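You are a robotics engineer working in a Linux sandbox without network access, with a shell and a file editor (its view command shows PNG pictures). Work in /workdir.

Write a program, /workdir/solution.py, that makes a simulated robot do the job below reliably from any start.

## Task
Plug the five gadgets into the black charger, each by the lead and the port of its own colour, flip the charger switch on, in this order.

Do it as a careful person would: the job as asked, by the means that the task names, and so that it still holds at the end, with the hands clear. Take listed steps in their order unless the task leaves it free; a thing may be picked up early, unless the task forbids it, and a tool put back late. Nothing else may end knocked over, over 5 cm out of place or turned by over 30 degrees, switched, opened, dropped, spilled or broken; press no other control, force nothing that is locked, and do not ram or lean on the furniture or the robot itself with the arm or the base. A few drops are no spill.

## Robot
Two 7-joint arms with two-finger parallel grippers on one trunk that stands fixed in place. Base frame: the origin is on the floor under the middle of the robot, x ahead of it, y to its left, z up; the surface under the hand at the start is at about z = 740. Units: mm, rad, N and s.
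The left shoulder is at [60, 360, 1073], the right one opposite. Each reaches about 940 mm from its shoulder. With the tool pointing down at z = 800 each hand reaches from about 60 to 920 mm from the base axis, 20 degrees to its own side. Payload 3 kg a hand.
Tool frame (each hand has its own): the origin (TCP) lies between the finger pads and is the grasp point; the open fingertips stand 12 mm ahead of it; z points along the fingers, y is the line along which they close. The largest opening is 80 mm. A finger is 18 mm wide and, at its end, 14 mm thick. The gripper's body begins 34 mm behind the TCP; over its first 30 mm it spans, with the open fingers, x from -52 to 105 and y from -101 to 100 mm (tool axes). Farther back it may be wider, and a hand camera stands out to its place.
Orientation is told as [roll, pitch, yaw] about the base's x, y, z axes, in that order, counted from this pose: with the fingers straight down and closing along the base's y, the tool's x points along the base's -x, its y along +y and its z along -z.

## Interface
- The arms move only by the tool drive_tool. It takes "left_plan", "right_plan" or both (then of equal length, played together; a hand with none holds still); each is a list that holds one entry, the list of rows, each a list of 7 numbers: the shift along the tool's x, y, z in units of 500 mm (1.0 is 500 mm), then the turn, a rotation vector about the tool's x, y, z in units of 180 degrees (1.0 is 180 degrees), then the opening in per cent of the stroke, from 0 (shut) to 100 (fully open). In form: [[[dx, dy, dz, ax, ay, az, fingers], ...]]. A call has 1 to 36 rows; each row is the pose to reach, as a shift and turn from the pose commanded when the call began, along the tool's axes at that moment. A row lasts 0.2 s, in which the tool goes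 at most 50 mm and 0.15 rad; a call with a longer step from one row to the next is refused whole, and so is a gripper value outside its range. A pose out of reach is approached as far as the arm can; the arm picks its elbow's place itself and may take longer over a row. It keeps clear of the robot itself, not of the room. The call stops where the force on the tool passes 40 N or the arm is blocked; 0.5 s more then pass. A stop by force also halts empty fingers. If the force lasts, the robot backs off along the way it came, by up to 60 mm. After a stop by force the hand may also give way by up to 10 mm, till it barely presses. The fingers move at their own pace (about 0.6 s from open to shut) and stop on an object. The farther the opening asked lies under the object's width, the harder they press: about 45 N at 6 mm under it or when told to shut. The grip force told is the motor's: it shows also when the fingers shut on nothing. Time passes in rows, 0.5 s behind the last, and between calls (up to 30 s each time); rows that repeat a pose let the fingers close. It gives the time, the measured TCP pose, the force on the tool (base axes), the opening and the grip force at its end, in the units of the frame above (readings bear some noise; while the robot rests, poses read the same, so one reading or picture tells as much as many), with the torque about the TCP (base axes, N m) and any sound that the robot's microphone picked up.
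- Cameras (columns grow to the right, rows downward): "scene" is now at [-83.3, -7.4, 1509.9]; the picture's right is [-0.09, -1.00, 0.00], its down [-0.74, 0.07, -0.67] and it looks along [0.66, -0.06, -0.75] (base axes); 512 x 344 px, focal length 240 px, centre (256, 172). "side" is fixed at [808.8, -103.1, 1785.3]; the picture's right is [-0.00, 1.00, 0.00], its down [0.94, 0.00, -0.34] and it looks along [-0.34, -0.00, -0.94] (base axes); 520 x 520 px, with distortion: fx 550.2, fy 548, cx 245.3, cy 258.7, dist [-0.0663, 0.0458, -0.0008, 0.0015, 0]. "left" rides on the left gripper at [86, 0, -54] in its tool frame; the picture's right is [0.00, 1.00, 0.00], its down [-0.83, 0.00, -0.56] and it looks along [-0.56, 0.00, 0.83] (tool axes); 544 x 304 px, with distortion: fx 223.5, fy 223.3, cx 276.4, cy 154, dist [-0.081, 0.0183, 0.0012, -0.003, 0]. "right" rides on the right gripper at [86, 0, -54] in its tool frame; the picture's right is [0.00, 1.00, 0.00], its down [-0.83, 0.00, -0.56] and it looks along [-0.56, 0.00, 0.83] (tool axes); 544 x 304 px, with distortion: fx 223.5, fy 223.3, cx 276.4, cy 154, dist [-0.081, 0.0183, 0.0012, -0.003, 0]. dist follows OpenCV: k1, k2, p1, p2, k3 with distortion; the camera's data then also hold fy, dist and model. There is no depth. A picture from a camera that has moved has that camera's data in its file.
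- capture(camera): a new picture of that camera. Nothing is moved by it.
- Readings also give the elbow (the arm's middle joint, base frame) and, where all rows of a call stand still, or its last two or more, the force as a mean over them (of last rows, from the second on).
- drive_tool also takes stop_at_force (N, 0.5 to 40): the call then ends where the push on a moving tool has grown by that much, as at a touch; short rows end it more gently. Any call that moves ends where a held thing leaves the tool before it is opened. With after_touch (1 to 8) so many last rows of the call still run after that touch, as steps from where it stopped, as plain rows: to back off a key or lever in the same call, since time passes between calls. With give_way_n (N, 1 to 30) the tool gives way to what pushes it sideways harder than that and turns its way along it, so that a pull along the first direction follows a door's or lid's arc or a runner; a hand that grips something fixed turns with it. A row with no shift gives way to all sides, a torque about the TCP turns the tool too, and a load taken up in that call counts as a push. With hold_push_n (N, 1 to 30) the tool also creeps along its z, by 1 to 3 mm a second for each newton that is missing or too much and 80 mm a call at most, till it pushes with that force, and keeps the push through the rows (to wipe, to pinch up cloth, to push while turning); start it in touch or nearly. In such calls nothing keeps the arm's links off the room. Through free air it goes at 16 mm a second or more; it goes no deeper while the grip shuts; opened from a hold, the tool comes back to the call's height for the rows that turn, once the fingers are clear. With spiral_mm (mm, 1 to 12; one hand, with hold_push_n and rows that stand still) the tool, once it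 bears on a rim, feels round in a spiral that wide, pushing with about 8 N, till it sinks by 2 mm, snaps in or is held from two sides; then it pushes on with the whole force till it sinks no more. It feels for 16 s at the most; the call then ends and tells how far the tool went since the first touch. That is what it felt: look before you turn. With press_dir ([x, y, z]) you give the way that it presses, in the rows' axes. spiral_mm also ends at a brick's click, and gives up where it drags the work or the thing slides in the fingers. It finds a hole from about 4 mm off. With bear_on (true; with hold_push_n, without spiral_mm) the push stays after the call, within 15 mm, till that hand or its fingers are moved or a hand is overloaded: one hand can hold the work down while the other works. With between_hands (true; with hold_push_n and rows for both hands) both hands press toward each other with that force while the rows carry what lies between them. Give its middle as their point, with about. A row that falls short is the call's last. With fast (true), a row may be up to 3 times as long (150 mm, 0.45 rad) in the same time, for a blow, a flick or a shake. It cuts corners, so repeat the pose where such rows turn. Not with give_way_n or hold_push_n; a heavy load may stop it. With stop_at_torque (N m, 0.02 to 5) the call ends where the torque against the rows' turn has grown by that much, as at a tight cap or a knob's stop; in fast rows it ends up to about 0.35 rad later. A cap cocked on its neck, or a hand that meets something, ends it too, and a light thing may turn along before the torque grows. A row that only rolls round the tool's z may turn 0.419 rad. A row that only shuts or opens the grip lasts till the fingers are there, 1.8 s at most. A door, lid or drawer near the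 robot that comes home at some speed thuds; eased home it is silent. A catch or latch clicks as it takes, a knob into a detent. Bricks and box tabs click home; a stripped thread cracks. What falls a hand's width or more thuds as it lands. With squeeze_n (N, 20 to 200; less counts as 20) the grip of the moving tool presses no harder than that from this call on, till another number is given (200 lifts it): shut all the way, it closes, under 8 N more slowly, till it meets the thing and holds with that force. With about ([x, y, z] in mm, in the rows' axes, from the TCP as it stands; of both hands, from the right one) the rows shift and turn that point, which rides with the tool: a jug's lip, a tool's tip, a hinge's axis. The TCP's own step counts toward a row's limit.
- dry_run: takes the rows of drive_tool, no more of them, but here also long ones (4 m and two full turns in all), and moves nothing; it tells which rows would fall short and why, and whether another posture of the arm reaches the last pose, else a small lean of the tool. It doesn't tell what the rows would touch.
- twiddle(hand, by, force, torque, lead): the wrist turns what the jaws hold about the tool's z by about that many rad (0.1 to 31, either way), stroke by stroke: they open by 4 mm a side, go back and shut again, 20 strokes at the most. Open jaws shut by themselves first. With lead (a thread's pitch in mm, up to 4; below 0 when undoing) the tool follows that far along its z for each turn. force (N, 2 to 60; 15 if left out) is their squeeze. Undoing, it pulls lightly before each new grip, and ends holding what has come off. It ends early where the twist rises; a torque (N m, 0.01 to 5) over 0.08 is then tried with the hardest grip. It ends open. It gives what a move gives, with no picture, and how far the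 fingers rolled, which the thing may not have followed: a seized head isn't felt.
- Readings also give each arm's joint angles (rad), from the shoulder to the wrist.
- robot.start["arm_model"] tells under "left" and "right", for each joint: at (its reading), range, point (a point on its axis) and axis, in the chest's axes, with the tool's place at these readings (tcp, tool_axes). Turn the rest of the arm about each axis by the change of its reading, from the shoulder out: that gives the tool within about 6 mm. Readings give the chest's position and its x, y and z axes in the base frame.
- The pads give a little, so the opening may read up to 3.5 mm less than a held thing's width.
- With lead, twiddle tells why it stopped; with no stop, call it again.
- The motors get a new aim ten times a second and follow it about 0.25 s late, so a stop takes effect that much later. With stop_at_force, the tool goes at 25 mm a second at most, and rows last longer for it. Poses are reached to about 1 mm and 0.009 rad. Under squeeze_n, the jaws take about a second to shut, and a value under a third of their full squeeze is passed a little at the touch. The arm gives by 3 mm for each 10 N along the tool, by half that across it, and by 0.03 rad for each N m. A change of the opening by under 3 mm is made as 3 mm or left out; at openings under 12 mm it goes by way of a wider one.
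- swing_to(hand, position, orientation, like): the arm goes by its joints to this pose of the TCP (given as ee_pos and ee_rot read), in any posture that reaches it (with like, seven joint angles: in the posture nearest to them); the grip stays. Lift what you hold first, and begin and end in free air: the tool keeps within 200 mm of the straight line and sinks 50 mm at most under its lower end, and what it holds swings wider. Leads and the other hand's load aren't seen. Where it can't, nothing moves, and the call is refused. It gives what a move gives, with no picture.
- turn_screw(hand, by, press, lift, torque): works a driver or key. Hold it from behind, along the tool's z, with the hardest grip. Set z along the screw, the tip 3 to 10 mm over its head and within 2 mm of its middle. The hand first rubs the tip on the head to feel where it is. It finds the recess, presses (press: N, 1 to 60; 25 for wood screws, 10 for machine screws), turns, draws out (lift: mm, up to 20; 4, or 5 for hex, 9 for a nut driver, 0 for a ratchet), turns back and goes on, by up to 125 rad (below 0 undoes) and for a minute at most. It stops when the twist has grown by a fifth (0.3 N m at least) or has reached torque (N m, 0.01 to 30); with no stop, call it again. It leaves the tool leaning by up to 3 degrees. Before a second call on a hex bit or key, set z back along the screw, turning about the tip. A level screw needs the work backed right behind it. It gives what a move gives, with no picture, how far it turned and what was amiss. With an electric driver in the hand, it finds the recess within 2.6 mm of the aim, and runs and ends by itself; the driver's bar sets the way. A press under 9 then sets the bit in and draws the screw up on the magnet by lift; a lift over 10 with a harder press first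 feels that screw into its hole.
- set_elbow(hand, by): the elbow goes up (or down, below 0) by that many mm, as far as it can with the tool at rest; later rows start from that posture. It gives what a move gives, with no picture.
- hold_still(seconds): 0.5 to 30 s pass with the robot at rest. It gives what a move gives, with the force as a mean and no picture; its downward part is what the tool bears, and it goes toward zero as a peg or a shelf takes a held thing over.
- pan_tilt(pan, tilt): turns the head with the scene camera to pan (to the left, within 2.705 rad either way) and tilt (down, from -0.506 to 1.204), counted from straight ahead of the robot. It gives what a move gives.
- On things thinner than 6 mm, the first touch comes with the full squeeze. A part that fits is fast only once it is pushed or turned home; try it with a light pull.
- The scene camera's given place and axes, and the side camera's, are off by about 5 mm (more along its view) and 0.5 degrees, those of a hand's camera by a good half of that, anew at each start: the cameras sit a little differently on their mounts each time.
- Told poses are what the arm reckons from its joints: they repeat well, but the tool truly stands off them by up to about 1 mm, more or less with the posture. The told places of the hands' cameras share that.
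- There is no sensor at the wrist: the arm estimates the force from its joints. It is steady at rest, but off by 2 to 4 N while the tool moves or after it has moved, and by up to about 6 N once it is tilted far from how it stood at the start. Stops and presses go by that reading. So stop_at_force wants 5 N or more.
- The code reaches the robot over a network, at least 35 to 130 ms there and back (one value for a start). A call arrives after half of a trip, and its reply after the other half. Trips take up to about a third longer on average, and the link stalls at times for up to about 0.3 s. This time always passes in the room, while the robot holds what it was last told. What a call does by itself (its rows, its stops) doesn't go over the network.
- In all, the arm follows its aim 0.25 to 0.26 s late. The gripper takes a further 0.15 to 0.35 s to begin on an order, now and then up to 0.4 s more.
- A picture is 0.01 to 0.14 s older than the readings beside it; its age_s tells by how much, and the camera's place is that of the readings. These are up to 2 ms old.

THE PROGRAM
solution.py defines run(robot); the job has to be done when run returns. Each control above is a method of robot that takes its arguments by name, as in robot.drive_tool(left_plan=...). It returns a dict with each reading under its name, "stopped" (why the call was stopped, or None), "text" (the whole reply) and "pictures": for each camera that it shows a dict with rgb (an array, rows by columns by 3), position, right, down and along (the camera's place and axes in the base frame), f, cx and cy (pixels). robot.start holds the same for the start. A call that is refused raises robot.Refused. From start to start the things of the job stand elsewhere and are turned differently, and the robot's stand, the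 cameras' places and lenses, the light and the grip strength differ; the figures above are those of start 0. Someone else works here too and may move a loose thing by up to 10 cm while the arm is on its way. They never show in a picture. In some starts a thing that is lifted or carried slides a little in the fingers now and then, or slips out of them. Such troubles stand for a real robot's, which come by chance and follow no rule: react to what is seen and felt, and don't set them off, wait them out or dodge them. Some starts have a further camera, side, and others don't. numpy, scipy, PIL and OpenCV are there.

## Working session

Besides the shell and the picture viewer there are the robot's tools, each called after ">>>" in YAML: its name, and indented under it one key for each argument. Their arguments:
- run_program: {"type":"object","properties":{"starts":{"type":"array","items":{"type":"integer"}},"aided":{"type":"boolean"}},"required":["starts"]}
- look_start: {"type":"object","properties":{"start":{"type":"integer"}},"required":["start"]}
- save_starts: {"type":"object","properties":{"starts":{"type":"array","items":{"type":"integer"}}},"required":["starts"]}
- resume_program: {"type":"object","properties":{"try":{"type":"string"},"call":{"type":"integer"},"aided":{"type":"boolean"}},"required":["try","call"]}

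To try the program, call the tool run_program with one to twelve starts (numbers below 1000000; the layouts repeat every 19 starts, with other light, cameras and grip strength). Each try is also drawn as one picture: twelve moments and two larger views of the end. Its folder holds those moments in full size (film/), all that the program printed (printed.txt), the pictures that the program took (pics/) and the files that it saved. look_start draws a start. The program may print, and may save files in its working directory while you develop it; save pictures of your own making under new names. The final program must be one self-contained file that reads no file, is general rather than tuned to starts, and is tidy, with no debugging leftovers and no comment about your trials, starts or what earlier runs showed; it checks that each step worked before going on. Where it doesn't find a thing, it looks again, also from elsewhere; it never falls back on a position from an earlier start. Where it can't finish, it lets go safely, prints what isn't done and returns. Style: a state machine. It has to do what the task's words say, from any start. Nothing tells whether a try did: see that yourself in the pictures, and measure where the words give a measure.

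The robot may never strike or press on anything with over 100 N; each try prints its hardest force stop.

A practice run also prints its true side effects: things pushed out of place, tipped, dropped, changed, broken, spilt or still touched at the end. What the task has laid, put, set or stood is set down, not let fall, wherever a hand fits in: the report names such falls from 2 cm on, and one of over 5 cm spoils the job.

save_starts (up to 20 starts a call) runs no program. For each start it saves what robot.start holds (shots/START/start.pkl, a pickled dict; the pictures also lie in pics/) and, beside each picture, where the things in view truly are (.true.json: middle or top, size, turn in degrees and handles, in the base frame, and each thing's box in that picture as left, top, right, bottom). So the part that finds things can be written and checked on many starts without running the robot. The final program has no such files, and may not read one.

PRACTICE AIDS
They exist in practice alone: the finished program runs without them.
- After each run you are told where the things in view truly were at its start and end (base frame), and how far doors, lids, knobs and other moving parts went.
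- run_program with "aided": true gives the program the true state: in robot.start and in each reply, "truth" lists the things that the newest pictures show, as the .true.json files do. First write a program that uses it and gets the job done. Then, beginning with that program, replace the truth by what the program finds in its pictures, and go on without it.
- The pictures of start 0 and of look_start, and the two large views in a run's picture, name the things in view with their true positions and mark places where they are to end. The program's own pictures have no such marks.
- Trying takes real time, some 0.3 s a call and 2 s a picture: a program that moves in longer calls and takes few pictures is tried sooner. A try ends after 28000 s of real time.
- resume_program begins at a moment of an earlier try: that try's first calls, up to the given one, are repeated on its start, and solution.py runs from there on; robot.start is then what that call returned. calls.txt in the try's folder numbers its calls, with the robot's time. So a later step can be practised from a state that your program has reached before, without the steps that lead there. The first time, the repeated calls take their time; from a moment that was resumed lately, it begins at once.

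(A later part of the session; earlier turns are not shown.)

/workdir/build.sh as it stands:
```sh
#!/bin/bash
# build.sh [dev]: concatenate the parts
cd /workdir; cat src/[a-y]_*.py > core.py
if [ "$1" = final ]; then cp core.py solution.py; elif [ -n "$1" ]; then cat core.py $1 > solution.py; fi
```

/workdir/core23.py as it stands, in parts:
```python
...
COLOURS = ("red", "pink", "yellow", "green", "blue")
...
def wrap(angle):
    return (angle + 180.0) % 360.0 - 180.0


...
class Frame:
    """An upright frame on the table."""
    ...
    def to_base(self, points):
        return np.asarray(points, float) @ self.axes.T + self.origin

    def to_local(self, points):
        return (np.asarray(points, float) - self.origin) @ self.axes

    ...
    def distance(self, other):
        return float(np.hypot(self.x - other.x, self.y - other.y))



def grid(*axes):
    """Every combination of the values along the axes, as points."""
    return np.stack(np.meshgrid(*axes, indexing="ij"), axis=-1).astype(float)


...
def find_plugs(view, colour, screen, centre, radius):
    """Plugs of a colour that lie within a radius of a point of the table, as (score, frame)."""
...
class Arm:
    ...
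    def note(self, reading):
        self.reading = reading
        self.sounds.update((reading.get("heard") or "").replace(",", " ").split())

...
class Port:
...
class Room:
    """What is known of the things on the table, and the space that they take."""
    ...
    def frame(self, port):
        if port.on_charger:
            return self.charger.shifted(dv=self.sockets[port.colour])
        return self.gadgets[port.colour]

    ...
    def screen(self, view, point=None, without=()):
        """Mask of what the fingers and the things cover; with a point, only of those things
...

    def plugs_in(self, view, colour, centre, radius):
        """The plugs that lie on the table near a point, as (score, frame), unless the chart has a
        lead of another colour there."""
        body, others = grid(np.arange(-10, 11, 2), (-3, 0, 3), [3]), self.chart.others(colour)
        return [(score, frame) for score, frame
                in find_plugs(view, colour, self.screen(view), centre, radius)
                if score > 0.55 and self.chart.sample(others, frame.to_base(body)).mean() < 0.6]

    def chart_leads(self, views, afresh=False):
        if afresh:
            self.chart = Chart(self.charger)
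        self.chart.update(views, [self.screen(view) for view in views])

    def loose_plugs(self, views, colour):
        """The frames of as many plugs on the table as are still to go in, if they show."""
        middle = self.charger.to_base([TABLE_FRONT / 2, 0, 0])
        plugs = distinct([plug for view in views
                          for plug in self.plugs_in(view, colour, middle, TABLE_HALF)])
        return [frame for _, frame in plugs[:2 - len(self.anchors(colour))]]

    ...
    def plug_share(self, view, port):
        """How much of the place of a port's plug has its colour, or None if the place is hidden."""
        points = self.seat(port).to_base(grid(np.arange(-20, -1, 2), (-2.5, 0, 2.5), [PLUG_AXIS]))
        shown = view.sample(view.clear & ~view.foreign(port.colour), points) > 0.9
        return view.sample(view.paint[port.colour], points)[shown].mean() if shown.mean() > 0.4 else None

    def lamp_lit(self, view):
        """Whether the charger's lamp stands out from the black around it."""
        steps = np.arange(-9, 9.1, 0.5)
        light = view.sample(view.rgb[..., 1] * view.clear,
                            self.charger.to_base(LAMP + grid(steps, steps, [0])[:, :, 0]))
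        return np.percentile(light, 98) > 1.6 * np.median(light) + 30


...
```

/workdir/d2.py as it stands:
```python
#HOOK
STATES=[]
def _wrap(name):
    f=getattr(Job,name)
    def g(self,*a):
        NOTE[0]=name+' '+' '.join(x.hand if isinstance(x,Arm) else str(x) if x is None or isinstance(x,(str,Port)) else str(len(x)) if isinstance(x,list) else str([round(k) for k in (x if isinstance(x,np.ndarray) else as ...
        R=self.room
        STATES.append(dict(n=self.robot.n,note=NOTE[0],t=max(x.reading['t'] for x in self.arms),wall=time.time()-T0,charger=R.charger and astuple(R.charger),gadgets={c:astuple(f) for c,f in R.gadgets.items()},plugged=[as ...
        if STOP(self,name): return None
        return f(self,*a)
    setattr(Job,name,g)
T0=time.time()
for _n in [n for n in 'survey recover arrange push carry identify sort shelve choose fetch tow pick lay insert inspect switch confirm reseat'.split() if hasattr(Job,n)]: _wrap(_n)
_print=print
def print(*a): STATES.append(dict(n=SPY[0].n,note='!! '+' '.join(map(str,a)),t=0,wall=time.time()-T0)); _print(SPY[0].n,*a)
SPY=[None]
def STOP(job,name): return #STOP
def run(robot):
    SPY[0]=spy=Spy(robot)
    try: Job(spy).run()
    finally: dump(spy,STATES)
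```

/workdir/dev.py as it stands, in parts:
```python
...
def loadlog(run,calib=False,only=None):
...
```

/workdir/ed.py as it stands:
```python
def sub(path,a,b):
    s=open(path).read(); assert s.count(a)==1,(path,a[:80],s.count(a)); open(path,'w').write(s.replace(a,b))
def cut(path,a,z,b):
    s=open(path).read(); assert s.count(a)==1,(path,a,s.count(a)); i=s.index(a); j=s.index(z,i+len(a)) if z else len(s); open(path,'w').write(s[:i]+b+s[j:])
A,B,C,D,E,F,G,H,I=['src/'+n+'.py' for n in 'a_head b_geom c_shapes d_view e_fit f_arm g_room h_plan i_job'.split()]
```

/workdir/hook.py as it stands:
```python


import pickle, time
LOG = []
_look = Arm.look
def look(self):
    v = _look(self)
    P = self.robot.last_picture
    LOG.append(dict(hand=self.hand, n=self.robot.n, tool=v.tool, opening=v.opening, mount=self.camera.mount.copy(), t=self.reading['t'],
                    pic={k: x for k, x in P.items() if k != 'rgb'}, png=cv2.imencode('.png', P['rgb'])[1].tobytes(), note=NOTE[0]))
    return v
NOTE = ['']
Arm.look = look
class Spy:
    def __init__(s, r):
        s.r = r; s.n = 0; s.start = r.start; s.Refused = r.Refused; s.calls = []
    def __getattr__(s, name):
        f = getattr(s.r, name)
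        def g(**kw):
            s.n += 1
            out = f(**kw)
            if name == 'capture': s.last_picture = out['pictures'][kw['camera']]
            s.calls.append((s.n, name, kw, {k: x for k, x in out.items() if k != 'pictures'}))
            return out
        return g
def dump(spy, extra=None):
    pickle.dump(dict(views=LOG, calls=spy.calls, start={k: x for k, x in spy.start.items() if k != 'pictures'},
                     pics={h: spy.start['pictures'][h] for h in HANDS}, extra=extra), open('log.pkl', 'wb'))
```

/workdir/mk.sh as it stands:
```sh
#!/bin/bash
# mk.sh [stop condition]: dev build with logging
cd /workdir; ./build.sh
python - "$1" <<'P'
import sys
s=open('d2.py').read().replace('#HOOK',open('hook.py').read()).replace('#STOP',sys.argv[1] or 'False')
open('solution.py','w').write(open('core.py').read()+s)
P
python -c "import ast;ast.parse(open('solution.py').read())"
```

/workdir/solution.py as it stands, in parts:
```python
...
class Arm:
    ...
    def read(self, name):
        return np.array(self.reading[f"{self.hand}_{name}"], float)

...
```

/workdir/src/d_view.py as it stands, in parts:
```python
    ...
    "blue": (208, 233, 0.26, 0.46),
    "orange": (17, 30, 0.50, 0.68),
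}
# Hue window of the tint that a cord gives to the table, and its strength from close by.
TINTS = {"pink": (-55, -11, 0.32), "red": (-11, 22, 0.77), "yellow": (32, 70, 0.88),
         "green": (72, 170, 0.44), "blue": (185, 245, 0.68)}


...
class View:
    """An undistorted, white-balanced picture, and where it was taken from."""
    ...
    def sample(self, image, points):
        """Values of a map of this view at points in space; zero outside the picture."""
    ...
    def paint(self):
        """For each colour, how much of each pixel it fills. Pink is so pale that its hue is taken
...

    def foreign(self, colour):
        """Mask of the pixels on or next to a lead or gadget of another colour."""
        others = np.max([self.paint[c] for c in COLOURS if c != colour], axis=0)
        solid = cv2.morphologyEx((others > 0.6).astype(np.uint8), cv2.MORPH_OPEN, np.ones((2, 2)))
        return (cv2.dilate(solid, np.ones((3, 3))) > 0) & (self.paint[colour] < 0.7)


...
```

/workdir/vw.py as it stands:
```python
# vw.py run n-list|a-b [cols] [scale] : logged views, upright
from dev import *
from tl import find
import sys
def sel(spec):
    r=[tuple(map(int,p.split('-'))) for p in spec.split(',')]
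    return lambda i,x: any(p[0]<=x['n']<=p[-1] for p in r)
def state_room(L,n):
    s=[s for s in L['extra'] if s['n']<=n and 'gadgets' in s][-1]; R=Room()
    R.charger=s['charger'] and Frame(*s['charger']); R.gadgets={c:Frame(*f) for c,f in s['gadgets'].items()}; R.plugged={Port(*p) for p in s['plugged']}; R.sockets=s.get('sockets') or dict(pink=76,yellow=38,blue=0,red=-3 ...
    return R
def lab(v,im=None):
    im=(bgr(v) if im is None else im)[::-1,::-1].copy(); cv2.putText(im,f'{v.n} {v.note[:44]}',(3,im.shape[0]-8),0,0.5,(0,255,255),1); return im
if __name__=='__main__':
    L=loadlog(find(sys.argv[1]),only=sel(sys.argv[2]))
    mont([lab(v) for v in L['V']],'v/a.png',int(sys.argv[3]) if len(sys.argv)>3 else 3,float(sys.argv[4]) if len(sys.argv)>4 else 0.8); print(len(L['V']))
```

View /workdir/v/a.png

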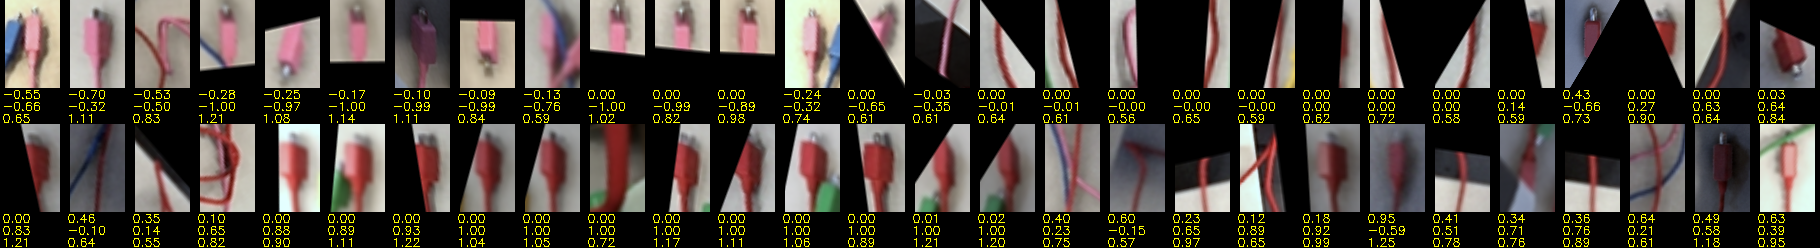

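```bash
cd /workdir && cp src_v23/d_view.py src/d_view.py && cat > e10.py <<'E'
from ed import *
sub(D,'''    "orange": (17, 30, 0.50, 0.68),
}
''','''    "orange": (17, 30, 0.50, 0.68),
    "reddish": (-62, 10, 0.13, 0.38),
}
# The paint by which a plug is outlined. Light and shade make parts of red and pink plugs look alike.
PLUG_PAINT = {colour: "reddish" if colour in ("red", "pink") else colour for colour in COLOURS}
''')
cut(D,'    def foreign(self','        solid = ','''    def foreign(self, name):
        """Mask of the pixels on or next to a lead or gadget of another paint."""
        others = np.max([self.paint[other] for other in set(PLUG_PAINT.values()) - {name}], axis=0)
''')
sub(D,'& (self.paint[colour] < 0.7)','& (self.paint[name] < 0.7)')
cut(G,'    def plugs_in(self','    def chart_leads','''    def plugs_in(self, view, colour, centre, radius):
        """The plugs that lie on the table near a point, as (score, frame), where the chart has a
        lead of their colour."""
        chart, body = self.chart, grid(np.arange(-24, 11, 2), (-2, 0, 2), [3])
        own = chart.leads[colour] - chart.others(colour)
        return [(score, frame) for score, frame
                in find_plugs(view, PLUG_PAINT[colour], self.screen(view), centre, radius)
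                if score > 0.55 and chart.sample(own, frame.to_base(body)).mean() > 0.05]

''')
cut(G,'        shown = view.sample(view.clear & ~view.foreign(port.colour)','    def lamp_lit','''        paint = PLUG_PAINT[port.colour]
        shown = view.sample(view.clear & ~view.foreign(paint), points) > 0.9
        return view.sample(view.paint[paint], points)[shown].mean() if shown.mean() > 0.4 else None

''')
E
python e10.py && ./mk.sh "" && cat > t73.py <<'E'
# old vs new plug finding, all colours, on overviews and close views
from vw import *
import core23 as old, re
tot=Counter(); dd=[]
def conv(v,R):
    o=old.View.__new__(old.View); o.__dict__={k:x for k,x in v.__dict__.items() if k not in('paint',)}
    Q=old.Room(); Q.__dict__=dict(R.__dict__); Q.plugged={old.Port(*astuple(p)) for p in R.plugged}; return o,Q
for f in sorted(glob.glob('runs/02[2-3]_*/log.pkl'))[int(sys.argv[1])::2]:
    L=loadlog(f[:-8],only=lambda i,x:x['note'].startswith(('sort','choose','pick'))); diffs=[]; V=L['V']; k=0; R=None; chart=None
    while k<len(V):
        v=V[k]; R=state_room(L,v.n)
        if v.note.startswith('pick'):
            k+=1
            if chart is None: continue
            R.chart=chart; R.chart_leads([v]); c=v.note.split()[2]; x,y,_,yaw=map(int,re.findall(r'-?\d+',v.note)); o,Q=conv(v,R); g=Frame(x,y,740,yaw)
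            a,b=([q for _,q in r] for r in (Q.plugs_in(o,c,g.origin,60),R.plugs_in(v,c,g.origin,60)))
            if a and b:
                a,b=min(a,key=g.distance),min(b,key=g.distance); dd.append([c in('red','pink'),*a.to_local(b.origin)[:2],wrap(b.yaw-a.yaw)])
            elif a or b: diffs.append(f'pick{v.n}{c[0]} {len(a)}>{len(b)}')
            continue
        vs=V[k:k+2]; k+=2
        if len(vs)<2 or vs[1].n-v.n>6 or vs[1].note.startswith('pick'): k-=1; continue
        R.chart_leads(vs,True); chart=R.chart; os_=[conv(w,R)[0] for w in vs]; Q=conv(v,R)[1]
        if k%3: continue
        for c in COLOURS:
            a,b=Q.loose_plugs(os_,c),R.loose_plugs(vs,c); tot[c,0]+=len(a); tot[c,1]+=len(b)
            lost=[p for p in a if all(p.distance(q)>10 for q in b)]; new=[p for p in b if all(p.distance(q)>10 for q in a)]
            P=lambda l:','.join('(%d,%d)'%tuple(R.charger.to_local(p.origin)[:2]) for p in l)
            if lost or new: diffs.append(f'{v.n}{c[0]}-{P(lost)}+{P(new)}')
    print(f[5:-8],' '.join(diffs)[:500],flush=True)
dd=np.array(dd); r=dd[dd[:,0]==1,1:]; print(sorted(tot.items()),r.mean(0),r.std(0),np.abs(r).max(0))
E
(timeout 570 python t73.py 0 > o0.txt &  timeout 570 python t73.py 1 > o1.txt; wait); cat o0.txt o1.txt
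```

```text
022_start1028 
022_start1033 186p-(-166,-123)+ 240r-(-31,447)+ 290r-(-31,449)+ 331r-(-32,447)+ 331y-(-77,462)+
022_start1036 166r-(-103,565)+
022_start1040 196r-(-103,206)+(-57,487)
022_start1043 221g-(-89,436)+
023_start1037 223g-(-71,461)+
023_start1045 219r-(-69,447)+ 644r-+(-79,417)
023_start1047 
[(('blue', 0), 45), (('blue', 1), 45), (('green', 0), 44), (('green', 1), 42), (('pink', 0), 40), (('pink', 1), 39), (('red', 0), 47), (('red', 1), 43), (('yellow', 0), 46), (('yellow', 1), 45)] [ 0.04 -0.02  0.04] [0.26 0.12 0.21] [1.05 0.32 0.68]
022_start1029 264g-(-89,438)+
022_start1035 318r-(-135,396)+ 371y-(-174,451)+ 412r-(-136,395)+ 412p-+(-98,-8) 412y-(-178,450)+
022_start1039 
022_start1042 398p-(-131,50)+
022_start1044 227g-(-82,448)+ 253g-(-82,448)+
023_start1038 217g-(-73,449)+
023_start1046 234p-+(-140,-100),(-177,-83) 298p-+(-89,-70),(-111,158) 368p-+(-157,254)
023_start1048 
[(('blue', 0), 57), (('blue', 1), 57), (('green', 0), 78), (('green', 1), 74), (('pink', 0), 43), (('pink', 1), 48), (('red', 0), 72), (('red', 1), 70), (('yellow', 0), 65), (('yellow', 1), 63)] [-0.01 -0.08 -0.11] [0.34 0.22 0.47] [1.3  0.78 2.1 ]
```

```bash
cd /workdir && ls && cp -r src src_v24 && ./mk.sh "" && wc -l solution.py src/*.py && python3 -c "import ast;ast.parse(open('solution.py').read())" && df -h /workdir | tail -1
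```

```text
build.sh
cam.py
col.py
core.py
core23.py
d1.py
d2.py
d3.py
dev.py
dry.npy
e1.py
e10.py
e2.py
e3.py
e4.py
e5.py
e6.py
e7.py
e8.py
e9.py
ed.py
hook.py
ins.py
lib0.py
m1.py
m2.py
mk.sh
mont.py
o0.pkl
o0.txt
o1.pkl
o1.txt
p1.py
p2.py
p3.py
p4.py
pics
pk.py
rooms.pkl
rooms19.pkl
runs
shots
show.py
solution.py
src
src_v14
src_v15
src_v16
src_v17
src_v18
src_v20
src_v21
src_v22
src_v23
start0
t1.py
t10.py
t11.py
t12.py
t13.py
t14.py
t15.py
t16.py
t17.py
t18.py
t19.py
t2.py
t20.py
t21.py
t22.py
t23.py
t24.py
t25.py
t26.py
t27.py
t28.py
t29.py
t3.py
t30.py
t31.py
t32.py
t33.py
t34.py
t35.py
t36.py
t37.py
t38.py
t39.py
t4.py
t40.py
t41.py
t42.py
t43.py
t44.py
t45.py
t46.py
t47.py
t48.py
t49.py
t5.py
t50.py
t51.py
t52.py
t53.py
t54.py
t55.py
t56.py
t57.py
t58.py
t59.py
t6.py
t60.py
t61.py
t62.py
t63.py
t64.py
t65.py
t66.py
t67.py
t68.py
t69.py
t7.py
t70.py
t71.py
t72.py
t73.py
t8.py
t9.py
tl.py
top.py
v
vw.py
x5.pkl
  2245 solution.py
    36 src/a_head.py
    72 src/b_geom.py
    82 src/c_shapes.py
   271 src/d_view.py
   156 src/e_fit.py
   221 src/f_arm.py
   319 src/g_room.py
   419 src/h_plan.py
   620 src/i_job.py
  4441 total
/dev/vda        252G  3.3G   78G   5% /
```

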